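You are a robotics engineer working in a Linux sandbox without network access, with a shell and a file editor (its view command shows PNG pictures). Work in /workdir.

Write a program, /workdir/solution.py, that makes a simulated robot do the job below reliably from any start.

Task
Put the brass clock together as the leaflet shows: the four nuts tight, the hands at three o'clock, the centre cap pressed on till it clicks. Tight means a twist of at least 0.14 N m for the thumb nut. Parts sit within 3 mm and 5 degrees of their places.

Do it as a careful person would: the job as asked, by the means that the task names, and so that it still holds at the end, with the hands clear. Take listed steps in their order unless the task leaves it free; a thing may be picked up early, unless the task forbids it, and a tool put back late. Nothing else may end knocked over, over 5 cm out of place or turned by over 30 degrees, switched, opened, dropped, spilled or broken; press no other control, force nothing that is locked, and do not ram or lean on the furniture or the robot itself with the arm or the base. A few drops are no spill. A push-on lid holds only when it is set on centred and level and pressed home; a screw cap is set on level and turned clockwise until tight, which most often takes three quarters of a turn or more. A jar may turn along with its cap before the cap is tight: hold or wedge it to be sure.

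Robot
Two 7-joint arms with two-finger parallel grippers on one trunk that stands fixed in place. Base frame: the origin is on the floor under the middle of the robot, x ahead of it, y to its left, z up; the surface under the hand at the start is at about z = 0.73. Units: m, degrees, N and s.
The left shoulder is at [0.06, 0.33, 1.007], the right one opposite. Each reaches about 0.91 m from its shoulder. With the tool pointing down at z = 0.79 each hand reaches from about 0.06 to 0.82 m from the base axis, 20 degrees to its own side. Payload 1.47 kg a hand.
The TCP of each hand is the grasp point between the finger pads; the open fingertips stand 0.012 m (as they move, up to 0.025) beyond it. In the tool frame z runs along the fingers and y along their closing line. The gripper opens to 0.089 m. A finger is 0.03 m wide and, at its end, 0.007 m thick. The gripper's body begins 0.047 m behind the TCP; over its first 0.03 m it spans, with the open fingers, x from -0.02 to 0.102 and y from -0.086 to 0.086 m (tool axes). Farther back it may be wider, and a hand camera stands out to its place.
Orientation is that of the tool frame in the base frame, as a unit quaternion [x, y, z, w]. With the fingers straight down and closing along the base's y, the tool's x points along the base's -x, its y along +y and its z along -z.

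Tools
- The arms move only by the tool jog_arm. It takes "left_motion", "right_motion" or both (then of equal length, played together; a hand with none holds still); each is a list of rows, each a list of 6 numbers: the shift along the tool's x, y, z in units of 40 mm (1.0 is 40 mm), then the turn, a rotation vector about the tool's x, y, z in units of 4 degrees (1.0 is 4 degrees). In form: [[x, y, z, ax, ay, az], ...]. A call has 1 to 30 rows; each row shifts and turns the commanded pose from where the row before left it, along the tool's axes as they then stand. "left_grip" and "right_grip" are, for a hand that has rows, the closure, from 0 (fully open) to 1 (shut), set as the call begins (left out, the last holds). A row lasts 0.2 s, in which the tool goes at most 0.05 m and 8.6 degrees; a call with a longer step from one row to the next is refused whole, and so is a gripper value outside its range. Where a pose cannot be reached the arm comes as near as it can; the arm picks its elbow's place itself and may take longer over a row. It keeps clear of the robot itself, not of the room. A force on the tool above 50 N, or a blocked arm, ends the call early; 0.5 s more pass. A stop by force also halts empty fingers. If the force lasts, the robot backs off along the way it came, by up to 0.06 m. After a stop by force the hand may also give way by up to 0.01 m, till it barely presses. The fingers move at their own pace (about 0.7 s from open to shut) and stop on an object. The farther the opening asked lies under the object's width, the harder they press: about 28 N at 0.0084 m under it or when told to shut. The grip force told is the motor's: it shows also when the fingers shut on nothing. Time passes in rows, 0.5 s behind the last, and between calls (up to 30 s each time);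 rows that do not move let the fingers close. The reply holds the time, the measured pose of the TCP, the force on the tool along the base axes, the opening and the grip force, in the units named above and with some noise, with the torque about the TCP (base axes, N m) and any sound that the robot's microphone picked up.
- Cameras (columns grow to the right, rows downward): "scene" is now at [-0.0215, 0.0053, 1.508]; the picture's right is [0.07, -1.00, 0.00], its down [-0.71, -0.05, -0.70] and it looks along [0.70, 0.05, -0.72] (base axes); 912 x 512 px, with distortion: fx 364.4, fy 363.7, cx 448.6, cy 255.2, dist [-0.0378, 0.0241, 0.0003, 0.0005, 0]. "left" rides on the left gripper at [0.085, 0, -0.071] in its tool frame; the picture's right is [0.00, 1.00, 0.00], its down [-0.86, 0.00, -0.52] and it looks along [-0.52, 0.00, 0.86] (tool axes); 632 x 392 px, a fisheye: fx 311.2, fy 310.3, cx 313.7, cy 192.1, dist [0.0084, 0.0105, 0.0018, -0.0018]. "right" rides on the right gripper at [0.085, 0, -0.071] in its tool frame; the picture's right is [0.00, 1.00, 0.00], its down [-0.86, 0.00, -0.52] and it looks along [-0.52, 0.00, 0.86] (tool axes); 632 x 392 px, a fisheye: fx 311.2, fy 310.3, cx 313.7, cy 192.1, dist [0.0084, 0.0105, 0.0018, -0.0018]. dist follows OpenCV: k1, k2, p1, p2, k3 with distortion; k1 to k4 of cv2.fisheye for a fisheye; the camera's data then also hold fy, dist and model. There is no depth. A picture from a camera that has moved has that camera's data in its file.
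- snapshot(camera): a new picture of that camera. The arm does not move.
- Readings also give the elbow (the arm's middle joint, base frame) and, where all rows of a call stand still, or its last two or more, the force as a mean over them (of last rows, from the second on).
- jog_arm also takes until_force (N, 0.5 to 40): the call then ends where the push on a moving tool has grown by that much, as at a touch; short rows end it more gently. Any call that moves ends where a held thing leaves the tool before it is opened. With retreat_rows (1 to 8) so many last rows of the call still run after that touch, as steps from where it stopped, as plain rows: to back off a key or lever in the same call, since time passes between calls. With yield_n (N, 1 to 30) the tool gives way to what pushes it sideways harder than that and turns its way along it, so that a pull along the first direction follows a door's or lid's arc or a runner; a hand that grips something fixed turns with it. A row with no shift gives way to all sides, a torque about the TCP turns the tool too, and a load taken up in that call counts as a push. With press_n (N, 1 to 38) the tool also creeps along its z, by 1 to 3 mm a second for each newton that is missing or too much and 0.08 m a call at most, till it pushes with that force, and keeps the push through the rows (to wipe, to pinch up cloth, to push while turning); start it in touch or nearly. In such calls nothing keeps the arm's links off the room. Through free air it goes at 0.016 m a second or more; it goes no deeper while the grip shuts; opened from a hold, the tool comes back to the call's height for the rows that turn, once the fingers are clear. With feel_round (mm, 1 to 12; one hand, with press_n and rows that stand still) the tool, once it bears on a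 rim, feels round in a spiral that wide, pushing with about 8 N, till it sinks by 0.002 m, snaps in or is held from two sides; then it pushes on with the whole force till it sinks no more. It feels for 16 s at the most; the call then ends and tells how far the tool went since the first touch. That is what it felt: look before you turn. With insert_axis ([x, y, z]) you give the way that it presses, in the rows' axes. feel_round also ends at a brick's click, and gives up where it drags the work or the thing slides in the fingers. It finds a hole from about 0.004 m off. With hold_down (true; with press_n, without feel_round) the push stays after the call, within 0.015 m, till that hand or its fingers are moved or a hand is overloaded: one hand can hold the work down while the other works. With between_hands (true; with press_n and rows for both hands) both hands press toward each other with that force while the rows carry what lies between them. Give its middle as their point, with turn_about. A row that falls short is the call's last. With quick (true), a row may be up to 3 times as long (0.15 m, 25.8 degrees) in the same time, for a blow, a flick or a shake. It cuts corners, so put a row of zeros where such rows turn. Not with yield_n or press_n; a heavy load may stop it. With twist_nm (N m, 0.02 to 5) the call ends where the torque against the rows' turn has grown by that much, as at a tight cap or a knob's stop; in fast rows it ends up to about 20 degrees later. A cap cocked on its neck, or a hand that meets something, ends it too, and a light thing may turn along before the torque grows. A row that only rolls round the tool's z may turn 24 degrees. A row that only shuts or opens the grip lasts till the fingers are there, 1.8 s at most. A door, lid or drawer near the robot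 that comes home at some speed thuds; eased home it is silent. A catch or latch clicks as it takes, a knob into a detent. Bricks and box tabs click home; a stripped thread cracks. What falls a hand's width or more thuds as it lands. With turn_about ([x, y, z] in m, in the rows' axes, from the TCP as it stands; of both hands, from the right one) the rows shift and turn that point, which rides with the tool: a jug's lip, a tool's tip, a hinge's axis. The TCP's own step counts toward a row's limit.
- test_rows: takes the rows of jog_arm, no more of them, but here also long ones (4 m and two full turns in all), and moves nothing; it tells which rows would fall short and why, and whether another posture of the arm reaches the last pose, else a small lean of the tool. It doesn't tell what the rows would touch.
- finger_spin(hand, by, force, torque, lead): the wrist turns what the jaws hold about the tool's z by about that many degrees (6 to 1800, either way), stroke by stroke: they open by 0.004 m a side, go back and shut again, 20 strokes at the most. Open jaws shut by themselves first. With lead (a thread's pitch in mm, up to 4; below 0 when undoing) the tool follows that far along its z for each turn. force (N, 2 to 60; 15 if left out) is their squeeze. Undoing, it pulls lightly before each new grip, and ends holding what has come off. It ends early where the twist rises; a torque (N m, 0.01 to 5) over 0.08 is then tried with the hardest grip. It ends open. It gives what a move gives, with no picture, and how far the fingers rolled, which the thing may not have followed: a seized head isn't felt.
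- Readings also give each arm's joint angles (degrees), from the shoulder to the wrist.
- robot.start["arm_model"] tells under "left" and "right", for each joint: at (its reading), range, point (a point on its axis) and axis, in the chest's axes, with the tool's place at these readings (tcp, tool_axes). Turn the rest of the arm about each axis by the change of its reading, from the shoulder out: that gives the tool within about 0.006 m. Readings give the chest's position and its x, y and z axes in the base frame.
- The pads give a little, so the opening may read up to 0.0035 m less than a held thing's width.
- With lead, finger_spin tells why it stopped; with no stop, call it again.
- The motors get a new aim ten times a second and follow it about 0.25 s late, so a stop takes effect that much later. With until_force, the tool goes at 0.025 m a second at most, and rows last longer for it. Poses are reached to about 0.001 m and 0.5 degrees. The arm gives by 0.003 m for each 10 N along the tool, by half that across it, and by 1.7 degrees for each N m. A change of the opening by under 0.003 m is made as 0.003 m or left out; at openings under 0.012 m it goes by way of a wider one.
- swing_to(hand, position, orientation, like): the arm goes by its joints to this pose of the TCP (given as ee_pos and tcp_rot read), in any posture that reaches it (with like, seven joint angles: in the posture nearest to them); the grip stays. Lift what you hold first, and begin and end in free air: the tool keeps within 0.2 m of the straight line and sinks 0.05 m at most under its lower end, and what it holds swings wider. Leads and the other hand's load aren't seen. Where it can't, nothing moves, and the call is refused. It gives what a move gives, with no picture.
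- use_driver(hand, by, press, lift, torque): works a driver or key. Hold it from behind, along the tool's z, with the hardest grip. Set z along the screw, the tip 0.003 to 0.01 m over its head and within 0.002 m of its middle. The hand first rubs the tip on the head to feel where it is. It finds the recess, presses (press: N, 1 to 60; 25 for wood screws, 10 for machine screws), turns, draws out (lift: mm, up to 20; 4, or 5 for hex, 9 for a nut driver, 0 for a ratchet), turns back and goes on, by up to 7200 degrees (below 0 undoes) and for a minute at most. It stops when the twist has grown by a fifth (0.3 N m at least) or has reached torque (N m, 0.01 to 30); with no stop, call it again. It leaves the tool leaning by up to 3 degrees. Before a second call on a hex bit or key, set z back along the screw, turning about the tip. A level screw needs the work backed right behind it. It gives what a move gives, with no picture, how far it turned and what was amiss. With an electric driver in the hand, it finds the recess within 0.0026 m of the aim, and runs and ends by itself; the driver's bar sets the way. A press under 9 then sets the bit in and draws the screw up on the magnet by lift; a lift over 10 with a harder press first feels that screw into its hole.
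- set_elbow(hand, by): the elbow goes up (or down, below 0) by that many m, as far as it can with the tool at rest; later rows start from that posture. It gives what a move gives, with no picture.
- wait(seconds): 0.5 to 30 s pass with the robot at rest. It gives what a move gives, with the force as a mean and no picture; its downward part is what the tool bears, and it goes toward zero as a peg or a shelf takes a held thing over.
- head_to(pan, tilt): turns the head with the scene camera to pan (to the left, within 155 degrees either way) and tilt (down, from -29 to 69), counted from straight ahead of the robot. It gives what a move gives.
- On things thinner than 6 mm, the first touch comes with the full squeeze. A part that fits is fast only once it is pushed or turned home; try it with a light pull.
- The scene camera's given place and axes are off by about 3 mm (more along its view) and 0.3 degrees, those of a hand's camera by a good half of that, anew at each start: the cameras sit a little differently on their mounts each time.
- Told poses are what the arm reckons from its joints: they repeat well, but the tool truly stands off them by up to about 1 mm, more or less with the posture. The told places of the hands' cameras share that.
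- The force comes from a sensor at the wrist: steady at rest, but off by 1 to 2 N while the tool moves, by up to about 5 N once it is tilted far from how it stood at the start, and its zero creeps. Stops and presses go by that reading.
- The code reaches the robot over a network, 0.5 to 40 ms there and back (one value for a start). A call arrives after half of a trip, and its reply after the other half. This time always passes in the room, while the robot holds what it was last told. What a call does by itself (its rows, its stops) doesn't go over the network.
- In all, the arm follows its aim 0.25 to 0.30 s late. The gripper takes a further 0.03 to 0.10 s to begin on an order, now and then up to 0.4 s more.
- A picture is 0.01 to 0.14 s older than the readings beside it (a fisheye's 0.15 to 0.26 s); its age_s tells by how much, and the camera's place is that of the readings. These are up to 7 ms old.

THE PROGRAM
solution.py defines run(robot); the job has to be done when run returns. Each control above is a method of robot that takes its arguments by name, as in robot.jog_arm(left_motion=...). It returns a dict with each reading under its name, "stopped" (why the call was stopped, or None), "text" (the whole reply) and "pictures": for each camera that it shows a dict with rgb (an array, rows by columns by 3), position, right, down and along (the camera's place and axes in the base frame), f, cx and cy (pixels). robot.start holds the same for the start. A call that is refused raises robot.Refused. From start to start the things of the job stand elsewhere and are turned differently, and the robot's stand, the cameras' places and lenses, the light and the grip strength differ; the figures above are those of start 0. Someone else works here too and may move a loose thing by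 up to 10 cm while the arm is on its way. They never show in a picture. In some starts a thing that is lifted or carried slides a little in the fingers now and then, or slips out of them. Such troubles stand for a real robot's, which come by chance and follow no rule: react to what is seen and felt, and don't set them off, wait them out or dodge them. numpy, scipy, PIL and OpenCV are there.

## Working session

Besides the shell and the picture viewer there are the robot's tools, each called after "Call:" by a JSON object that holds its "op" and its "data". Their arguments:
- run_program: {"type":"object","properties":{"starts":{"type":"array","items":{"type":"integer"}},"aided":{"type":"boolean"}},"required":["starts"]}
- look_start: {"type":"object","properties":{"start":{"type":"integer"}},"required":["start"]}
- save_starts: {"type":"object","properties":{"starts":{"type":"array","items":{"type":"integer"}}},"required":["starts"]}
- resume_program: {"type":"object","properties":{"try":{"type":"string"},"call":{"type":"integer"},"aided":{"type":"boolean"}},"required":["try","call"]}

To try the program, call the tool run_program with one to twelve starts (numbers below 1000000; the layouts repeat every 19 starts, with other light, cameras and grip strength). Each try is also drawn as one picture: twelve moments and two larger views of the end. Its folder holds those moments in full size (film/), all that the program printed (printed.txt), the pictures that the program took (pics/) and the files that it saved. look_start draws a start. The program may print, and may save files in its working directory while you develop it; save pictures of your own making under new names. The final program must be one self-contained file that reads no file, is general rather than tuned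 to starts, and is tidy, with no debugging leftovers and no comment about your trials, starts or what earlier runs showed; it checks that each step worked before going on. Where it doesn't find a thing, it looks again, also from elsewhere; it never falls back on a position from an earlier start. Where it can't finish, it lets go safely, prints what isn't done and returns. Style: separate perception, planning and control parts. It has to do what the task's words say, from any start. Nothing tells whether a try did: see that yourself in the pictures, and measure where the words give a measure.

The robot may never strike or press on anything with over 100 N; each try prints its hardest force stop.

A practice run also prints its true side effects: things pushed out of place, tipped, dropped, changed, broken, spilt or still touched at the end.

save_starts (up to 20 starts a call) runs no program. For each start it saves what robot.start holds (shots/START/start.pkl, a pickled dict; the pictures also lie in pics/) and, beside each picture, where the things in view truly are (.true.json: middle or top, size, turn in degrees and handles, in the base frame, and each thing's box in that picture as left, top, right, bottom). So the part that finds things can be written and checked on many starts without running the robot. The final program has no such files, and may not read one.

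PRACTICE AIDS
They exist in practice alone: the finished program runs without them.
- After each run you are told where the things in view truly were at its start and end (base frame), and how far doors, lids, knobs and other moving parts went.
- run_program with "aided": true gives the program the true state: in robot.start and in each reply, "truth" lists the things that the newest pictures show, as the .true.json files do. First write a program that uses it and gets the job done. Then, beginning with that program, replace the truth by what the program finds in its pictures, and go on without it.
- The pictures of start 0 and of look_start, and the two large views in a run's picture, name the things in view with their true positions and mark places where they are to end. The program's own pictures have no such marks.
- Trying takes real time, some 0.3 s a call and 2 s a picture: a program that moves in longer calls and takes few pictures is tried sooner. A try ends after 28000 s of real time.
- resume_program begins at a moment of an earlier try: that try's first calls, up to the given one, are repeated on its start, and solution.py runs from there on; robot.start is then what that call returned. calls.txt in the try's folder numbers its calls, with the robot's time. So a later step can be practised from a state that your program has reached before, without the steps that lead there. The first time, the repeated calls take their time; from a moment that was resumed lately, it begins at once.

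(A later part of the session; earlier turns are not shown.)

```bash
cd /workdir; wc -l dev/src/*.py dev/*.py; cat dev/src/a_geometry.py dev/src/b_shapes.py
```

```text
   140 dev/src/a_geometry.py
   170 dev/src/b_shapes.py
   206 dev/src/c_kit.py
   360 dev/src/d_perception.py
   224 dev/src/e_planning.py
   163 dev/src/f_control.py
   482 dev/src/g_job.py
    54 dev/base.py
    16 dev/build.py
    66 dev/devaid.py
    11 dev/e1.py
    28 dev/e2.py
    35 dev/e3.py
    17 dev/e4.py
    22 dev/e5.py
    15 dev/e6.py
     4 dev/ed.py
    61 dev/geo.py
    44 dev/kin.py
    25 dev/leaf.py
    97 dev/lib.py
    29 dev/meas.py
    18 dev/v.py
    32 dev/x1.py
     5 dev/x2.py
     9 dev/x3.py
    43 dev/x4.py
  2376 total
"""Assembles the brass skeleton clock.

Lengths are in mm and angles in degrees, save where the robot is spoken to.
A pose is a 4 x 4 matrix.  The file has these parts: geometry, models of the
kit and the gripper, perception, planning, control, and the job itself.
"""
import re
from dataclasses import dataclass
from functools import partial

import cv2
import numpy as np
from scipy import fft
from scipy.optimize import least_squares
from scipy.spatial import cKDTree
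from scipy.spatial.transform import Rotation


# =============================================================================
# Geometry
# =============================================================================

UP = np.array([0.0, 0.0, 1.0])


def frame(axes, origin):
    pose = np.eye(4)
    pose[:3, :3], pose[:3, 3] = axes, origin
    return pose


def turn(vector):
    """The rotation matrix of a rotation vector in degrees."""
    return Rotation.from_rotvec(np.radians(vector)).as_matrix()


def turn_vector(axes):
    return np.degrees(Rotation.from_matrix(axes[:3, :3]).as_rotvec())


def upright(x, y, z, yaw=0.0):
    return frame(turn([0, 0, yaw]), [x, y, z])


def shifted(pose, by):
    return frame(pose[:3, :3], pose[:3, 3] + by)


def at_height(pose, z):
    return shifted(pose, UP * (z - pose[2, 3]))


def nudged(pose, step, about):
    """The pose after a shift and turn (six numbers) in the frame `about`."""
    return about @ frame(turn(step[3:]), step[:3]) @ inverse(about) @ pose


def squared_up(pose):
    """The pose without the skew that rounding leaves in its axes."""
    return frame(Rotation.from_matrix(pose[:3, :3]).as_matrix(), pose[:3, 3])


def inverse(pose):
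    return frame(pose[:3, :3].T, -pose[:3, :3].T @ pose[:3, 3])


def apply(pose, points):
    return np.asarray(points, float) @ pose[:3, :3].T + pose[:3, 3]


def yaw_of(pose):
    return float(np.degrees(np.arctan2(pose[1, 0] - pose[0, 1], pose[0, 0] + pose[1, 1])))


def tilt_of(pose):
    return float(np.degrees(np.arccos(np.clip(pose[2, 2], -1, 1))))


def heading(angle):
    return np.array([np.cos(np.radians(angle)), np.sin(np.radians(angle)), 0.0])


def bearing(vector):
    return float(np.degrees(np.arctan2(vector[1], vector[0])))


def wrap(angle):
    return (angle + 180.0) % 360.0 - 180.0


def norm(vectors):
    return np.linalg.norm(vectors, axis=-1)


def gap(a, b):
    """The level distance between two poses."""
    return float(norm(a[:2, 3] - b[:2, 3]))


# Flat figures, as functions that give the signed distance from their outline.

def disc(x, y, radius):
    return lambda p: np.hypot(p[..., 0] - x, p[..., 1] - y) - radius


def ring(inner, outer):
    return lambda p: np.abs(np.hypot(p[..., 0], p[..., 1]) - (inner + outer) / 2) - (outer - inner) / 2


def oblong(x, y, half_x, half_y, corner=0.0):
    def distance(p):
        q = np.abs(p[..., :2] - [x, y]) - [half_x - corner, half_y - corner]
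        return norm(np.maximum(q, 0)) + np.minimum(q.max(-1), 0) - corner
    return distance


def bar(start, end, width):
    start, span = np.array(start, float), np.subtract(end, start)

    def distance(p):
        q = p[..., :2] - start
        return norm(q - np.clip(q @ span / (span @ span), 0, 1)[..., None] * span) - width / 2
    return distance


def kite(x, back, front, half_width):
    def distance(p):
        return np.max([(side * (p[..., 0] - x) * half_width + (np.abs(p[..., 1]) - half_width) * length)
                       / np.hypot(length, half_width) for side, length in ((-1, back), (1, front))], axis=0)
    return distance


def union(*figures):
    return lambda p: np.min([figure(p) for figure in figures], axis=0)


def cut(figure, *holes):
    return lambda p: np.maximum(figure(p), -union(*holes)(p))


# =============================================================================
# Shapes: solids whose edges are looked for in pictures and kept clear of
# =============================================================================

STEP, GOLD_LINE, DARK_LINE = 0, 1, -1


@dataclass
class Edges:
    """Points on a shape's edges, the edges' directions, and their kinds."""
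    points: np.ndarray
    along: np.ndarray
    kind: np.ndarray

    @staticmethod
    def of(points, along, kind=STEP):
        return Edges(points, np.broadcast_to(along, points.shape), np.full(len(points), kind))

    @staticmethod
    def joined(pieces):
        pieces = list(pieces) + [Edges.of(np.zeros((0, 3)), UP)]
        return Edges(*(np.concatenate([getattr(piece, name) for piece in pieces])
                       for name in ("points", "along", "kind")))

    def only(self, keep):
        return Edges(self.points[keep], self.along[keep], self.kind[keep])

    def placed(self, pose):
        return Edges(apply(pose, self.points), self.along @ pose[:3, :3].T, self.kind)


def circle(x, y, z, radius):
    """Points on a level circle, and the outward directions there."""
    count = int(np.clip(4 * radius, 14, 72))
    angles = np.arange(count) * 2 * np.pi / count
    outward = np.c_[np.cos(angles), np.sin(angles), np.zeros(count)]
    return [x, y, z] + radius * outward, outward


def sight_line(points, eye, low, high):
    """Where the lines from the points to the eye enter and leave a layer, and which cross it."""
    span = eye - points
    rise = np.where(np.abs(span[:, 2]) < 1e-6, 1e-6, span[:, 2])
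    shares = np.sort(np.clip(np.c_[low - points[:, 2], high - points[:, 2]] / rise[:, None], 0, 1))
    enter, leave = (points + shares[:, [i]] * span for i in (0, 1))
    return enter, leave, np.abs(leave[:, 2] - enter[:, 2]) > 0.3


class Drawing:
    """Lines on a face that looks up."""

    def __init__(self, lines):
        self.lines, self.cloud = lines, np.zeros((0, 3))

    def edges(self, eye):
        return self.lines.only(self.lines.points[:, 2] < eye[2])

    def hides(self, points, eye, margin):
        return np.zeros(len(points), bool)


def round_mark(radius, z, x=0.0, y=0.0, kind=STEP):
    points, outward = circle(x, y, z, radius)
    return Drawing(Edges.of(points, np.cross(UP, outward), kind))


def stroke(start, end, count):
    span = np.subtract(end, start)
    return Edges.of(start + (np.arange(count)[:, None] + 0.5) / count * span, span / norm(span), DARK_LINE)


class Prism:
    """An upright solid.  `show` names its edges that pictures show well."""

    def __init__(self, rim, outward, low, high, show):
        self.rim, self.outward, self.low, self.high, self.show = rim, outward, low, high, show

    def edges(self, eye):
        facing = np.sum((eye - self.rim) * self.outward, axis=1) > 0
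        pieces = []
        for name, z, open_to_eye in (("top", self.high, eye[2] > self.high), ("foot", self.low, eye[2] < self.low)):
            line = Edges.of(self.rim + z * UP, np.cross(UP, self.outward))
            if name in self.show:
                pieces.append(line.only(facing | open_to_eye))
            elif "outline" in self.show:
                pieces.append(line.only(facing != open_to_eye))
        return Edges.joined(pieces)


class Rod(Prism):
    def __init__(self, radius, low, high, x=0.0, y=0.0, show="top sides"):
        super().__init__(*circle(x, y, 0.0, radius), low, high, show)
        self.radius, self.centre = radius, np.array([x, y, 0.0])
        wall = self.rim[::2] if radius > 3.5 else self.rim[::4]
        lid = [self.centre + (wall - self.centre) * share for share in np.arange(0, 1, 4 / radius)]
        self.cloud = np.concatenate([wall + z * UP for z in np.linspace(low, high, int((high - low) / 5) + 2)]
                                    + [layer + high * UP for layer in lid])

    def edges(self, eye):
        pieces = [super().edges(eye)]
        away = norm((eye - self.centre)[:2])
        if "sides" in self.show and away > 3 * self.radius:
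            heights = np.arange(self.low + 1.5, self.high - 1.0, 2.0)[:, None] * UP
            for side in (-1, 1):
                outward = heading(bearing(eye - self.centre) + side * np.degrees(np.arccos(self.radius / away)))
                pieces.append(Edges.of(self.centre + self.radius * outward + heights, -side * UP))
        return Edges.joined(pieces)

    def hides(self, points, eye, margin):
        enter, leave, crosses = sight_line(points, eye, self.low, self.high)
        start, span = (enter - self.centre)[:, :2], (leave - enter)[:, :2]
        share = np.clip(-np.sum(start * span, 1) / np.maximum(np.sum(span * span, 1), 1e-9), 0, 1)
        return crosses & (norm(start + share[:, None] * span) < self.radius + margin)


class Slab(Prism):
    """A flat figure with a thickness; `size` bounds the figure."""

    def __init__(self, figure, size, low, high, show="outline", spacing=3.0):
        self.figure = figure
        ticks = np.arange(-size, size, 0.25)
        inside = figure(np.stack(np.meshgrid(ticks, ticks), -1)) < 0
        chains = cv2.findContours(inside.astype(np.uint8), cv2.RETR_LIST, cv2.CHAIN_APPROX_NONE)[0]
        rim = np.concatenate([ticks[chain[::int(np.clip(len(chain) / 12, 1, spacing / 0.28)), 0]] for chain in chains])
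        for _ in range(2):
            slope = np.stack([figure(rim + step) - figure(rim - step) for step in 0.4 * np.eye(2)], 1) / 0.8
            outward = slope / np.maximum(norm(slope), 1e-6)[:, None]
            rim = rim - figure(rim)[:, None] * outward
        smooth = norm(slope) > 0.97
        super().__init__(np.pad(rim[smooth], ((0, 0), (0, 1))), np.pad(outward[smooth], ((0, 0), (0, 1))), low, high, show)
        face = np.stack(np.meshgrid(ticks[::20], ticks[::20], [0.0]), -1).reshape(-1, 3)
        self.cloud = np.concatenate([self.rim + low * UP, self.rim + high * UP, face[figure(face) < 0] + high * UP])

    def hides(self, points, eye, margin):
        enter, leave, crosses = sight_line(points, eye, self.low, self.high)
        hidden = np.zeros(len(points), bool)
        if crosses.any():
            probes = enter[crosses] + np.linspace(0, 1, 5)[:, None, None] * (leave - enter)[crosses]
            hidden[crosses] = self.figure(probes).min(0) < margin
        return hidden


class Shape:
    def __init__(self, *solids):
        self.solids = solids
        self.cloud = np.concatenate([solid.cloud for solid in solids])
        self.radius, self.top = norm(self.cloud[:, :2]).max(), self.cloud[:, 2].max()

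    def edges(self, eye):
        """The edges that an eye sees; both are in the shape's own frame."""
        edges = Edges.joined(solid.edges(eye) for solid in self.solids)
        return edges.only(~self.hides(edges.points, eye, -0.2))

    def hides(self, points, eye, margin):
        return np.any([solid.hides(points, eye, margin) for solid in self.solids], axis=0)


class Placed:
    """A shape at a pose, as a solid of a larger shape."""

    def __init__(self, shape, pose):
        self.shape, self.pose, self.cloud = shape, pose, apply(pose, shape.cloud)

    def edges(self, eye):
        return self.shape.edges(apply(inverse(self.pose), eye)).placed(self.pose)

    def hides(self, points, eye, margin):
        return self.shape.hides(apply(inverse(self.pose), points), apply(inverse(self.pose), eye), margin)
```

```bash
cd /workdir; cat dev/src/c_kit.py
```

```text
# =============================================================================
# The kit.  The clock's frame: on the back plate's face at the centre pin,
# x toward twelve o'clock.  A part's frame: under its middle.
# =============================================================================

TABLE_Z = 730.0
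TRAY_HEIGHT, BACK_HEIGHT, STAND_HEIGHT = 14.0, 16.0, 18.0

BARREL_PIN, MEDIUM_PIN, ESCAPE_PIN, ANCHOR_PIN = (-30.9, 17.55), (12.4, -29.9), (33.6, -9.6), (42.9, 22.0)
WHEEL_PINS = (BARREL_PIN, MEDIUM_PIN, ESCAPE_PIN, ANCHOR_PIN)
STUDS = ((62.0, 58.0), (62.0, -58.0), (-62.0, 58.0), (-62.0, -58.0))
DIAL_FEET = ((44.6, 4.0), (-15.2, 41.6), (-15.2, -41.4))
PIN_TIP, STUD_TIP, CENTRE_SHOULDER, CENTRE_TIP = 48.0, 56.0, 82.0, 90.0
THREAD_LENGTH, THREAD_PITCH = 6.4, 1.0

BACK_PLATE = Shape(
    Slab(union(oblong(0, 0, 75, 70, 10), disc(72.5, 0, 17)), 95, -6, 0, "top", 4.0),
    *(round_mark(radius, 0, *pin, kind=GOLD_LINE)
      for radius, pin in ((29.7, BARREL_PIN), (26.7, (0, 0)), (23.8, MEDIUM_PIN), (17.2, ESCAPE_PIN))),
    Rod(2.75, 0, CENTRE_SHOULDER, show="sides"), Rod(1.4, CENTRE_SHOULDER, CENTRE_TIP),
    *(Rod(2.05, 0, PIN_TIP - 3, *pin, show="sides") for pin in WHEEL_PINS),
    *(solid for stud in STUDS for solid in (Rod(2.65, 0, 47, *stud, show="sides"), Rod(2.9, 47, 53, *stud, show=""),
                                            Rod(2.1, 53, STUD_TIP, *stud, show="top"))))


def arbor(bore, *solids, bare_from):
    """A wheel on its steel tube."""
    return Shape(Rod(4.55, 0, bare_from, show=""), Rod(4.55, bare_from, 44.9), round_mark(bore, 44.9), *solids)


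def numerals(z):
    """The dial's hour ticks and the strokes of its numerals."""
    letters = {"I": [(0, 0)], "V": [(-2, 0), (2, 0)], "X": [(-2, 2), (2, -2)]}
    lines = []
    for hour, word in enumerate("XII I II III IIII V VI VII VIII IX X XI".split()):
        widths = np.array([2.45 if letter == "I" else 4.5 for letter in word])
        middles = np.cumsum(widths) - widths / 2 - widths.sum() / 2
        strokes = [stroke([50.2, 0, z], [52.6, 0, z], 2)]
        strokes += [stroke([48.1, -middle - top, z], [38.6, -middle - foot, z], 4)
                    for letter, middle in zip(word, middles) for top, foot in letters[letter]]
        lines.append(Edges.joined(strokes).placed(upright(0, 0, 0, -30 * hour)))
    return Drawing(Edges.joined(lines))


def clock_hand(blade, length):
    return Shape(Rod(6.65, 0, 7.5, show="top"), round_mark(3.2, 7.5), Slab(blade, length + 3, 0.4, 1.8, spacing=1.5))


BARREL = arbor(2.3, Rod(29.3, 3.8, 6.5, show="outline"), Rod(24.25, 6.5, 18.8, show="top"), bare_from=18.8)
LARGE_WHEEL = arbor(3.1, Slab(ring(21.5, 26.4), 30, 23, 24.8), Rod(7, 22, 25, show=""), bare_from=25)
MEDIUM_WHEEL = arbor(2.3, Slab(ring(18.55, 23.4), 30, 28.8, 31), Rod(7, 28.5, 31.4, show=""), bare_from=31.4)
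ESCAPE_WHEEL = arbor(2.3, Slab(ring(11.8, 17.15), 22, 8.8, 12), Rod(6, 28, 33, show=""), bare_from=33)
ANCHOR = arbor(2.3, Slab(union(disc(0, 0, 6.2), disc(-12, 0, 5.75),
                               *(bar((3.2, 0), (11, 14.45 * side), 4.3) for side in (-1, 1)),
                               *(bar((11, 14.45 * side), (21.6, 19.4 * side), 4.3) for side in (-1, 1))),
                         30, 9.2, 12.2, spacing=1.5), bare_from=12.2)
HOUR_WHEEL = Shape(Rod(15.3, 3.7, 5.4, show="outline"), Rod(6.05, 0, 15.7), round_mark(3.15, 15.7))
PILLAR = Shape(Rod(7.85, 0, 4, show="outline"), Rod(5, 4, 42.5, show=""), Rod(7.1, 18, 28, show="sides"),
               Rod(8, 42.5, 45.9, show="top"), round_mark(3.1, 45.9))
NUT = Shape(Rod(6, 0, 3, show=""), Rod(10.25, 3, 12.7, show="top foot"), round_mark(3.1, 12.7))
HOUR_HAND = clock_hand(union(bar((0, 0), (25, 0), 2.5), kite(27.2, 5, 9.8, 4.8)), 38)
MINUTE_HAND = clock_hand(bar((0, 0), (48.4, 0), 2.1), 50)
BLADE_WIDTHS = {"hour hand": 9.7, "minute hand": 2.1}
CAP = Shape(Rod(6.9, 0, 11, show="top foot sides"))
CAP_HEIGHT = 13.0

FRONT_PLATE = Shape(
    Slab(cut(union(ring(38.7, 49.9), disc(0, 0, 11.05), disc(76, 0, 11.9), bar((45, 0), (76, 0), 9.5),
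                   *(union(disc(x, y, 10.9), bar((0, 0), (x, y), 11.05), bar((0, 0), (x / 2, y / 2), 11.9))
                     for x, y in STUDS),
                   *(disc(*pin, 8.6) for pin in WHEEL_PINS), disc(26, -24, 10)),
             disc(0, 0, 3.4), *(disc(*stud, 3.2) for stud in STUDS), *(disc(*pin, 2.65) for pin in WHEEL_PINS),
             *(disc(*foot, 2.2) for foot in DIAL_FEET)),
         95, 0.3, 3),
    Rod(6.3, 3, 8, -16, -15, show=""))
DIAL = Shape(Slab(ring(34.8, 54.3), 60, 15.9, 17.5), numerals(17.5), *(Rod(2.5, 0, 15.9, *foot, show="") for foot in DIAL_FEET))

WHEEL_TRAY = Shape(Slab(oblong(0, 0, 85, 125), 130, -TRAY_HEIGHT, 0, "top", 5.0))
FITTINGS_TRAY = Shape(Slab(oblong(0, 0, 55, 135), 140, -TRAY_HEIGHT, 0, "top", 5.0))
STAND = Shape(Slab(oblong(0, 0, 55, 60), 65, -STAND_HEIGHT, -8, "", 5.0))


@dataclass
class Grip:
    """Where the jaws may take a part, in its frame."""
    width: float
    height: float                 # of the middle of the band that is held
    depth: float                  # of the fingers' lowest corner under that
    spots: tuple = tuple((0.0, 0.0, yaw) for yaw in range(-180, 180, 15))
    leans: tuple = (0, 6, 12, 18, 24, 30)
    deepening: float = 0.0        # more depth for each degree of lean


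@dataclass(eq=False)
class Thing:
    """Something on the bench.  It rides on its carrier: a tray, the clock, an arm, or None for the table."""
    name: str
    shape: Shape
    carrier: object = None
    place: np.ndarray = None      # its pose in the carrier's frame
    keyed: bool = False           # whether its turn about the upright matters
    grip: Grip = None
    seat: np.ndarray = None       # its pose in the finished clock
    gates: tuple = ()             # heights over the seat at which it meets a pin's end or a hole
    play: float = 0.5             # how far off its seat it still goes on
    arm_length: float = 0.0       # how far from its middle its holes or feet lie
    core: float = 0.0             # how far round its middle it hides the table

    @property
    def pose(self):
        return self.place if self.carrier is None else self.carrier.pose @ self.place

    def put(self, pose, carrier=None):
        self.carrier, self.place = carrier, squared_up(pose if carrier is None else inverse(carrier.pose) @ pose)


class Bench:
    """What is known of the things on the table."""

    def __init__(self):
        def loose(name, shape, height, **more):
            return Thing(name, shape, None, upright(0, 0, TABLE_Z + height), **more)

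        def wheel(name, shape, slot, pin, band, gates=(PIN_TIP,)):
            return Thing(name, shape, self.wheel_tray, upright(*slot, 0), False, Grip(9, *band), upright(*pin, 0), gates)

        def hand(name, shape, y, height, yaw):
            return Thing(name, shape, self.fittings_tray, upright(-6.5, y, 0), True,
                         Grip(14, 5, 3.2, ((0, 0, 0), (0, 0, 180))), upright(0, 0, height, yaw), on_centre(height))

        def on_centre(height):
            return CENTRE_TIP - height, CENTRE_SHOULDER - height

        self.wheel_tray = loose("wheel tray", WHEEL_TRAY, TRAY_HEIGHT, keyed=True, core=70)
        self.fittings_tray = loose("fittings tray", FITTINGS_TRAY, TRAY_HEIGHT, keyed=True, core=45)
        self.stand = loose("stand", STAND, STAND_HEIGHT, keyed=True)
        self.clock = loose("back plate", BACK_PLATE, BACK_HEIGHT, keyed=True, grip=Grip(5, 70, 12), core=42)
        self.anchor = Thing("anchor", ANCHOR, self.wheel_tray, upright(-48.5, 87, 0, -90), True, Grip(9, 35, 10),
                            upright(*ANCHOR_PIN, 0, bearing(np.subtract(ESCAPE_PIN, ANCHOR_PIN))), (PIN_TIP,))
        self.wheels = [self.anchor,
                       wheel("escape wheel", ESCAPE_WHEEL, (-48.5, 0.3), ESCAPE_PIN, (40, 5)),
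                       wheel("barrel", BARREL, (44, 90), BARREL_PIN, (34, 11)),
                       wheel("large wheel", LARGE_WHEEL, (44, -5), (0, 0), (36, 8.5), on_centre(0)),
                       wheel("medium wheel", MEDIUM_WHEEL, (44, -90), MEDIUM_PIN, (39.5, 6))]
        self.pillars = [Thing(f"pillar {i + 1}", PILLAR, self.fittings_tray, upright(28, 112.5 - 45 * i, 0), False,
                              Grip(15.4, 38, 14), upright(*stud, 0), (STUD_TIP, 49)) for i, stud in enumerate(STUDS)]
        spoke = bearing(STUDS[0])
        self.front = loose("front plate", FRONT_PLATE, STAND_HEIGHT, keyed=True,
                           grip=Grip(11.6, 1.5, 4.5, ((*16.8 * heading(spoke)[:2], spoke),), (25, 29, 33)),
                           seat=upright(0, 0, 46), gates=(*on_centre(46), STUD_TIP - 46, 6, PIN_TIP - 46),
                           play=0.7, arm_length=85)
        self.nuts = [Thing(f"nut {i + 1}", NUT, self.fittings_tray, upright(-30, 112.5 - 45 * i, 0), False,
                           Grip(22, 8.3, 4, leans=(0,)), upright(*stud, 49), (THREAD_LENGTH + 2, THREAD_LENGTH))
                     for i, stud in enumerate(STUDS)]
        rim = tuple((*43.2 * heading(at)[:2], at + side) for at in range(0, 360, 15) for side in (-90, 90))
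        self.dial = loose("dial", DIAL, 0, keyed=True, grip=Grip(21.4, 16.7, 4.5, rim, deepening=0.16),
                          seat=upright(0, 0, 44.5), gates=(4.5,), arm_length=44)
        self.hour_wheel = Thing("hour wheel", HOUR_WHEEL, self.wheel_tray, upright(-48.5, -79.5, 0), False,
                                Grip(12, 11.5, 4.8), upright(0, 0, 49), on_centre(49))
        self.hands = [hand("hour hand", HOUR_HAND, -71, 65, -90), hand("minute hand", MINUTE_HAND, -112, 73, 0)]
        self.cap = loose("cap", CAP, 0, grip=Grip(14, 6.5, 4), seat=upright(0, 0, 81), gates=on_centre(81)[:1])
        self.parts = [*self.wheels, *self.pillars, self.front, *self.nuts, self.dial, self.hour_wheel,
                      *self.hands, self.cap]
        self.things = [self.wheel_tray, self.fittings_tray, self.clock, self.stand, *self.parts]
        self.table = None

    def riders(self, carrier):
        return [thing for thing in self.things if thing.carrier is carrier]

    def surroundings(self, thing):
        """(shape, pose) of the things that may hide a piece of this one."""
        return self.near(thing.pose[:3, 3], thing.shape.radius + 40, but=[thing, thing.carrier, self.stand])

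    def near(self, point, radius, but=()):
        """(shape, pose) of the things that come within the radius of the point, seen from above."""
        return [(thing.shape, thing.pose) for thing in self.things
                if thing not in but and norm(thing.pose[:2, 3] - point[:2]) < radius + thing.shape.radius]


# -----------------------------------------------------------------------------
# The gripper, in the tool's frame
# -----------------------------------------------------------------------------

FULL_OPENING = 88.9
PAD_WIDTH = 30.0


def fingertip(opening):
    """How far the fingertips stand beyond the TCP."""
    return float(np.interp(opening, [0, 10, 16, 22, 31, 44.5, 65, 89], [24.5, 25.4, 25.4, 25.2, 24.9, 23.9, 20.3, 12.5]))


def gripper_boxes(opening):
    """Boxes, as rows of lowest and highest corner, that hold the gripper."""
    inner, tip = opening / 2, fingertip(opening)
    finger = [[[-15, inner, tip - 40], [15, inner + 7, tip]],
              [[-8, inner + 7, tip - 40], [8, inner + 13, tip - 9]],
              [[-14, inner + 3, tip - 54], [14, inner + 20, tip - 38]],
              [[-14, min(inner + 4, 22), -47], [14, inner + 20, tip - 54]],
              [[-8, inner + 20, tip - 62], [8, inner + 34, tip - 46]],
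              [[-8, inner + 20, -78], [8, min(inner + 54, 87), tip - 55]]]
    mirrored = [[[x0, -y1, z0], [x1, -y0, z1]] for (x0, y0, z0), (x1, y1, z1) in finger]
    body = [[[-22, -54, -75], [26, 54, -46]], [[-58, -54, -200], [36, 54, -72]], [[60, -25, -120], [103, 25, -56]]]
    return np.array(finger + mirrored + body, float)
```

```bash
cd /workdir; cat dev/src/d_perception.py
```

```text
# =============================================================================
# Perception
# =============================================================================

BENCH_MIDDLE, BENCH_RADIUS = np.array([700.0, 20.0]), 560.0


def told_pose(picture):
    axes = Rotation.from_matrix(np.c_[picture["right"], picture["down"], picture["along"]]).as_matrix()
    return frame(axes, 1000 * np.array(picture["position"]))


class View:
    """A hand camera's picture.  `mount` is the camera's told pose on the tool; `fix` corrects it."""

    def __init__(self, picture, tool, mount, fix, opening):
        self.tool, self.told, self.fix, self.opening = tool, tool @ mount, fix, opening
        self.rgb, self.load = picture["rgb"], None
        self.focal = np.array([picture["f"], picture["fy"]])
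        self.middle = np.array([picture["cx"], picture["cy"]])
        self.distortion = np.r_[np.array(picture["dist"])[::-1], 1.0]
        self.boxes = gripper_boxes(opening)[:12]
        self.smooth = cv2.GaussianBlur(self.rgb.astype(np.float32), (0, 0), 0.6)
        self.smooth *= 110 / max(np.percentile(self.smooth[::4, ::4].mean(2), 75), 20)
        red, green, blue = cv2.split(np.log(self.smooth + 12))
        self.cues = cv2.merge([(red + green + blue) / 3, 1.5 * (red - green), red - blue])

    @property
    def pose(self):
        return self.told @ self.fix

    @property
    def eye(self):
        return self.pose[:3, 3]

    def project(self, points):
        local = apply(inverse(self.pose), points)
        off_axis = np.maximum(norm(local[..., :2]), 1e-9)
        angle = np.arctan2(off_axis, local[..., 2])
        scale = angle * np.polyval(self.distortion, angle ** 2) / off_axis
        return local[..., :2] * scale[..., None] * self.focal + self.middle

    def shows(self, points, margin=0.8):
        """Which points lie in the picture and not behind the hand's own fingers."""
        pixels = self.project(points)
        inside = np.all((pixels > 5) & (pixels < np.array(self.rgb.shape[1::-1]) - 6), axis=-1)
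        inside &= norm(pixels - self.middle) < 325
        eye = apply(inverse(self.tool), self.eye)
        span = apply(inverse(self.tool), points) - eye
        span = np.where(np.abs(span) < 1e-6, 1e-6, span)
        for low, high in self.boxes:
            first, second = (low - margin - eye) / span, (high + margin - eye) / span
            enter, leave = np.minimum(first, second).max(-1), np.maximum(first, second).min(-1)
            inside &= (enter > leave) | (enter > 1)
        return inside


def sample(image, pixels):
    pixels = pixels.astype(np.float32)
    return cv2.remap(image, pixels[..., 0], pixels[..., 1], cv2.INTER_CUBIC, borderMode=cv2.BORDER_REPLICATE)


def visible_edges(view, shape, pose, others=()):
    """The shape's edges that the view shows, past the fingers and the other (shape, pose) pairs."""
    edges = shape.edges(apply(inverse(pose), view.eye)).placed(pose)
    edges = edges.only(view.shows(edges.points))
    if view.load is not None and view.load[0] is not shape:
        others = [*others, (view.load[0], view.tool @ view.load[1])]
    for other, other_pose in others:
        back = inverse(other_pose)
        edges = edges.only(~other.hides(apply(back, edges.points), apply(back, view.eye), 1.2))
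    return edges


@dataclass
class Matches:
    """For each model point: its edge's normal in the picture and how far along it a real edge lies."""
    pixels: np.ndarray
    normal: np.ndarray
    offset: np.ndarray
    strength: np.ndarray
    found: np.ndarray


def match_edges(view, edges, reach):
    pixels = view.project(edges.points)
    along = view.project(edges.points + 0.1 * edges.along) - pixels
    along /= np.maximum(norm(along), 1e-9)[:, None]
    normal = np.c_[along[:, 1], -along[:, 0]]
    if not len(pixels):
        return Matches(pixels, normal, np.zeros(0), np.zeros(0), np.zeros(0, bool))
    steps = np.arange(-reach - 2, reach + 2.01, 0.25)
    line = pixels[:, None] + steps[:, None] * normal[:, None]
    profile = sum(sample(view.smooth, line + side * along[:, None]) for side in (-0.9, 0, 0.9)) / 3
    change = norm(profile[:, 9:-3] - profile[:, 3:-9])
    gold = profile[..., 0] + profile[..., 1] - profile[..., 2]
    ridge = 2 * gold[:, 6:-6] - gold[:, :-12] - gold[:, 12:]
    response, steps = np.where(edges.kind[:, None] == STEP, change, edges.kind[:, None] * ridge), steps[6:-6]
    before, peak, after = response[:, :-2], response[:, 1:-1], response[:, 2:]
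    nearness = np.exp(-0.5 * (steps[1:-1] / (0.7 * reach)) ** 2)
    merit = np.where((peak >= before) & (peak > after), np.sqrt(np.maximum(peak, 0)) * nearness, 0)
    pick = np.arange(len(pixels)), merit.argmax(1)
    bend = np.minimum(before[pick] - 2 * peak[pick] + after[pick], -1e-6)
    offset = steps[1:-1][pick[1]] + 0.125 * np.clip((before[pick] - after[pick]) / bend, -1, 1)
    return Matches(pixels, normal, offset, peak[pick], (merit[pick] > 0) & (peak[pick] > 7))


@dataclass
class Fit:
    """A pose, the share of the model's visible edges that the pictures bear out, and their number."""
    pose: np.ndarray
    support: float
    count: int


def support_of(shape, pose, views, others=()):
    matches = [match_edges(view, visible_edges(view, shape, pose, others), 2.0) for view in views]
    good = np.concatenate([m.found & (np.abs(m.offset) < 0.9) for m in matches])
    return Fit(pose, float(good.mean()) if len(good) else 0.0, len(good))


def edge_weights(matches, reach):
    return (matches.found * np.clip(matches.strength / 30, 0.2, 1)
            / (1 + (matches.offset / (0.6 * reach - 0.4)) ** 2) ** 2)


def refine(shape, pose, views, freedom, others=(), about=None, reaches=(4, 2.5, 1.5)):
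    """Fits the shape's edges to the views.

    `freedom` tells how far (three shifts, three turns, in the frame `about`)
    the true pose is likely to lie from the given one.
    """
    prior = squared_up(pose)
    about = prior if about is None else squared_up(about)
    step, stiffness = np.zeros(6), np.diag(1 / np.maximum(freedom, 1e-3) ** 2)
    for reach in reaches:
        pose, seen = nudged(prior, step, about), []
        probes = [nudged(prior, step + probe, about) for probe in 0.01 * np.eye(6)]
        for view in views:
            own = visible_edges(view, shape, pose, others).placed(inverse(pose))
            pixels = view.project(apply(pose, own.points))
            seen.append((view, own, np.stack([view.project(apply(probe, own.points)) - pixels for probe in probes], 1) / 0.01))
        for _ in range(5):
            normal_matrix, pull = stiffness.copy(), -stiffness @ step
            for view, own, motion in seen:
                matches = match_edges(view, own.placed(nudged(prior, step, about)), reach)
                slopes, weights = np.sum(motion * matches.normal[:, None], 2), edge_weights(matches, reach) / 0.7 ** 2
                normal_matrix += slopes.T @ (weights[:, None] * slopes)
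                pull += slopes.T @ (weights * matches.offset)
            change = np.linalg.solve(normal_matrix, pull)
            step = step + change
            if np.abs(change).max() < 0.015 * reach:
                break
    return support_of(shape, nudged(prior, step, about), views, others)


def direction_map(views, centre, z, ticks):
    """The pictures' edges as they would lie on a level plane: doubled direction, strength up to 1."""
    points = np.stack(np.meshgrid(centre[0] + ticks, centre[1] + ticks, [z], indexing="ij"), -1)[:, :, 0]
    cell = ticks[1] - ticks[0]
    total, weights = np.zeros(points.shape[:2], np.complex64), np.full(points.shape[:2], 1e-9, np.float32)
    for view in views:
        distance = norm(points[::4, ::4] - view.eye)
        weight = view.shows(points[::4, ::4], 2.0) * (200 / distance) ** 4
        if not weight.any():
            continue
        blur = max(0.5, 0.5 * cell * view.focal[0] / distance.min())
        cues = sample(cv2.GaussianBlur(view.cues, (0, 0), blur), view.project(points))
        cues = cv2.GaussianBlur(cues, (0, 0), 0.7)
        slope = np.gradient(cues, axis=0) + 1j * np.gradient(cues, axis=1)
        direction = (slope * slope).sum(2)
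        weight = cv2.resize(weight.astype(np.float32), total.shape)
        total += weight * direction / (np.abs(direction) + 0.035 ** 2)
        weights += weight
    return total / weights


def search(shapes, views, centre, span, yaws=(0.0,), cell=1.0, allowed=None):
    """Slides and turns upright shapes, given as (shape, pose) pairs about `centre`, over the pictures.

    Gives the best pose of the group and its score, from 0 to 1.
    """
    eye = min((view.eye for view in views), key=lambda eye: norm(eye - centre))
    pieces = []
    for yaw in yaws:
        placed = [(shape, upright(*centre, yaw) @ pose) for shape, pose in shapes]
        edges = Edges.joined(shape.edges(apply(inverse(pose), eye)).placed(pose) for shape, pose in placed)
        pieces.append(edges.only((np.abs(edges.along[:, 2]) < 0.5) & (edges.kind == STEP)))
    radius = int(max(norm(edges.points[:, :2] - centre[:2]).max() for edges in pieces) / cell) + 3
    half = int(span / cell) + 1
    size = cv2.getOptimalDFTSize(2 * (radius + half) + 1)
    ticks = (np.arange(size) - radius - half) * cell
    shifts = np.stack(np.meshgrid(*[ticks[radius:radius + 2 * half + 1]] * 2, [0.0], indexing="ij"), -1)[:, :, 0]
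    barred = norm(shifts) > span + cell
    if allowed is not None:
        barred |= ~allowed(centre + shifts)
    spectra, best = {}, (upright(*centre), -1.0)
    for yaw, edges in zip(yaws, pieces):
        cells = np.round((edges.points[:, :2] - centre[:2]) / cell).astype(int) + radius
        wanted = -(edges.along[:, 0] + 1j * edges.along[:, 1]) ** 2
        levels, product = np.round(edges.points[:, 2]), 0
        for level in np.unique(levels):
            if level not in spectra:
                spectra[level] = fft.fft2(direction_map(views, centre, level, ticks))
            stencil = np.zeros((size, size), np.complex64)
            np.add.at(stencil, tuple(cells[levels == level].T), wanted[levels == level])
            product = product + spectra[level] * np.conj(fft.fft2(stencil))
        scores = np.where(barred, -1, fft.ifft2(product).real[:2 * half + 1, :2 * half + 1] / len(levels))
        peak = np.unravel_index(scores.argmax(), scores.shape)
        if scores[peak] > best[1]:
            best = upright(*(centre + shifts[peak]), yaw), float(scores[peak])
    return best


def calibrate(views, thing):
    """The correction of the camera's told pose that makes several views of one level thing agree."""
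    def unpack(values):
        return frame(turn(values[3:6]), values[:3]), upright(*values[6:8], thing.pose[2, 3], values[8])

    def errors(values):
        fix, pose = unpack(values)
        misses = [values[:3] / 2.0, values[3:6] / 0.2]
        for view, own, matches in seen:
            view.fix = fix
            moved = np.sum((view.project(apply(pose, own)) - matches.pixels) * matches.normal, 1)
            misses.append((moved - matches.offset) * np.sqrt(edge_weights(matches, reach)) / 0.7)
        return np.concatenate(misses)

    poses = [refine(thing.shape, sight(thing, view, 15).pose, [view], [3, 3, 3, 0.3, 0.3, 1]).pose for view in views]
    values = np.r_[np.zeros(6), poses[0][:2, 3], yaw_of(poses[0])]
    for reach in (2, 2, 1.5, 1.5):
        seen = []
        for view, pose in zip(views, poses):
            edges = visible_edges(view, thing.shape, pose)
            seen.append((view, apply(inverse(pose), edges.points), match_edges(view, edges, reach)))
        values = least_squares(errors, values, max_nfev=6).x
        fix, pose = unpack(values)
        poses = [pose] * len(views)
        for view in views:
            view.fix = fix
    return fix, [support_of(thing.shape, pose, [view]) for view in views]


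def read_dial(view, pose):
    """The dial's pose, turned till its numerals lie on the dark strokes in the picture."""
    light = view.cues[..., 0]
    darkness = np.clip(cv2.morphologyEx(light, cv2.MORPH_BLACKHAT, np.ones((5, 5))), 0, 0.5)
    strokes = DIAL.edges(1e4 * UP)
    poses = [pose @ upright(0, 0, 0, yaw) for yaw in np.arange(0, 360, 0.75)]
    points = np.array([apply(turned, strokes.points[strokes.kind == DARK_LINE]) for turned in poses])
    seen = view.shows(points)
    return poses[np.argmax((sample(darkness, view.project(points)) * seen).sum(1) / (seen.sum(1) + 1))]


def level_freedom(thing, height=0.7):
    return np.array([4, 4, height, 0, 0, 4 * thing.keyed])


def sight(thing, view, span, others=(), allowed=None):
    """Looks in one close view for an upright thing near where it is thought to be."""
    expected = thing.pose
    unmoved = refine(thing.shape, expected, [view], level_freedom(thing, 0.3), others)
    cell = max(0.5, span / 60, thing.shape.radius / 90)
    yaws = [yaw_of(expected)]
    if thing.keyed and thing.shape is not DIAL:
        step = np.degrees(1.5 * cell / thing.shape.radius)
        yaws = yaws + np.arange(-1, 1.001, 1 / np.ceil(min(span, 60) / step)) * min(span, 60)
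    pose, _ = search([(thing.shape, np.eye(4))], [view], expected[:3, 3], span, yaws, cell, allowed)
    if thing.shape is DIAL:
        pose = read_dial(view, refine(DIAL, pose, [view], [4, 4, 0.3, 0, 0, 0], others).pose)
    moved = refine(thing.shape, pose, [view], level_freedom(thing, 0.3), others)
    return moved if moved.support > unmoved.support + 0.05 else unmoved


def sight_turn(part, view, others):
    """Measures the turn of a part that sits on its pin."""
    fits = [refine(part.shape, part.pose @ upright(0, 0, 0, yaw), [view], [0.4, 0.4, 0.4, 0, 0, 4], others, reaches=(3, 1.5))
            for yaw in sorted(range(-48, 49, 4), key=abs)]
    return max(fits, key=lambda fit: round(fit.support, 1))


def sight_in_jaws(part, view, reference):
    """The pose of a held part, which may have slid or swung between the pads."""
    def fit_from(x, z, swing):
        start = nudged(expected, [x, 0, z, 0, swing, 0], pads)
        return refine(part.shape, start, [view], [1.5, 0.3, 1.5, 0.5, 3, 0.5 * part.keyed], about=pads, reaches=(3, 1.5))

    pads, expected = view.tool @ upright(0, 0, 18), view.tool @ part.place
    best = fit_from(0, 0, 0)
    if best.support < 0.8 * reference:
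        for fit in (fit_from(x, z, swing) for x in (0, -4, 4) for z in (0, 3, 6, -3) for swing in (0, -8, 8)):
            best = fit if fit.support > best.support + 0.1 else best
    change = inverse(pads) @ best.pose @ inverse(expected) @ pads
    unmoved = support_of(part.shape, expected, [view])
    note("  hold", "%.2f" % best.support, "unmoved %.2f ref %.2f" % (unmoved.support, reference), best.count, change[:3, 3], turn_vector(change))  #dev
    slid = norm(change[:3, 3]) > 1.3 or norm(turn_vector(change)) * min(part.shape.radius + part.shape.top, 90) > 120
    return best if slid and best.support > unmoved.support + 0.1 else unmoved


def locate(thing, riders, views, allowed):
    """Looks for a loose thing all over the table."""
    cell = 3.0 if thing.shape.radius > 40 else 1.0
    by_outline = thing.keyed and thing.shape is not DIAL
    yaws = np.arange(-180, 180, np.degrees(1.7 * cell / thing.shape.radius)) if by_outline else [0.0]
    centre = np.array([*BENCH_MIDDLE, thing.pose[2, 3]])
    pose, _ = search([(thing.shape, np.eye(4))], views, centre, BENCH_RADIUS, yaws, cell, allowed)
    view = min(views, key=lambda view: norm(view.eye - pose[:3, 3]))
    if thing.shape is DIAL:
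        pose = read_dial(view, refine(DIAL, pose, [view], [4, 4, 0.3, 0, 0, 0]).pose)
    best, best_merit = None, -1.0
    for yaw in (0, 90, 180, 270) if by_outline else (0,):
        turned = pose @ upright(0, 0, 0, yaw)
        others = [(rider.shape, turned @ rider.place) for rider in riders]
        fit = refine(thing.shape, turned, [view], level_freedom(thing, 0.3), others, reaches=(6, 3, 2))
        loads = [refine(rider.shape, fit.pose @ rider.place, [view], [1.5, 1.5, 0, 0, 0, 0], reaches=(2.5,)).support
                 for rider in riders]
        merit = fit.support + sum(loads) / max(len(loads), 1)
        if merit > best_merit:
            best, best_merit = fit, merit
    return best


class TableTop:
    """The table as the views show it, by its tint."""
    CELL = 4.0

    def __init__(self, views):
        ticks = np.arange(-BENCH_RADIUS, BENCH_RADIUS, self.CELL)
        points = np.stack(np.meshgrid(BENCH_MIDDLE[0] + ticks, BENCH_MIDDLE[1] + ticks, [TABLE_Z], indexing="ij"), -1)[:, :, 0]
        middle = norm((points[..., :2] - BENCH_MIDDLE) / [170, 500]) < 1
        bare = np.zeros(middle.shape, np.uint8)
        for view in views:
            seen = view.shows(points, 3.0)
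            redness = sample(cv2.GaussianBlur(view.cues[..., 1], (0, 0), 1.5), view.project(points))
            green, wood = np.percentile(redness[seen & middle], [25, 85])
            bare |= seen & (redness < green + 0.28 * (wood - green))
        bare = cv2.morphologyEx(bare, cv2.MORPH_OPEN, np.ones((3, 3)))
        outline = max(cv2.findContours(bare, cv2.RETR_EXTERNAL, cv2.CHAIN_APPROX_SIMPLE)[0], key=cv2.contourArea)
        top = cv2.fillConvexPoly(np.zeros_like(bare), cv2.convexHull(outline), 1)
        self.maps = [cv2.distanceTransform(np.pad(area, 1), cv2.DIST_L2, 5)[1:-1, 1:-1] * self.CELL
                     for area in (top, top & bare, top & ~bare)]

    def look_up(self, which, points):
        cells = np.round((points[..., :2] - BENCH_MIDDLE + BENCH_RADIUS) / self.CELL).astype(int)
        cells = np.clip(cells, 0, len(self.maps[which]) - 1)
        return self.maps[which][cells[..., 0], cells[..., 1]]

    def from_edge(self, points):
        """How far the points lie inside the table's edge."""
        return self.look_up(0, points)

    def room(self, points):
        """How far round the points the table is bare."""
        return self.look_up(1, points)

    def cover(self, points):
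        """How far round the points the table is covered."""
        return self.look_up(2, points)
```

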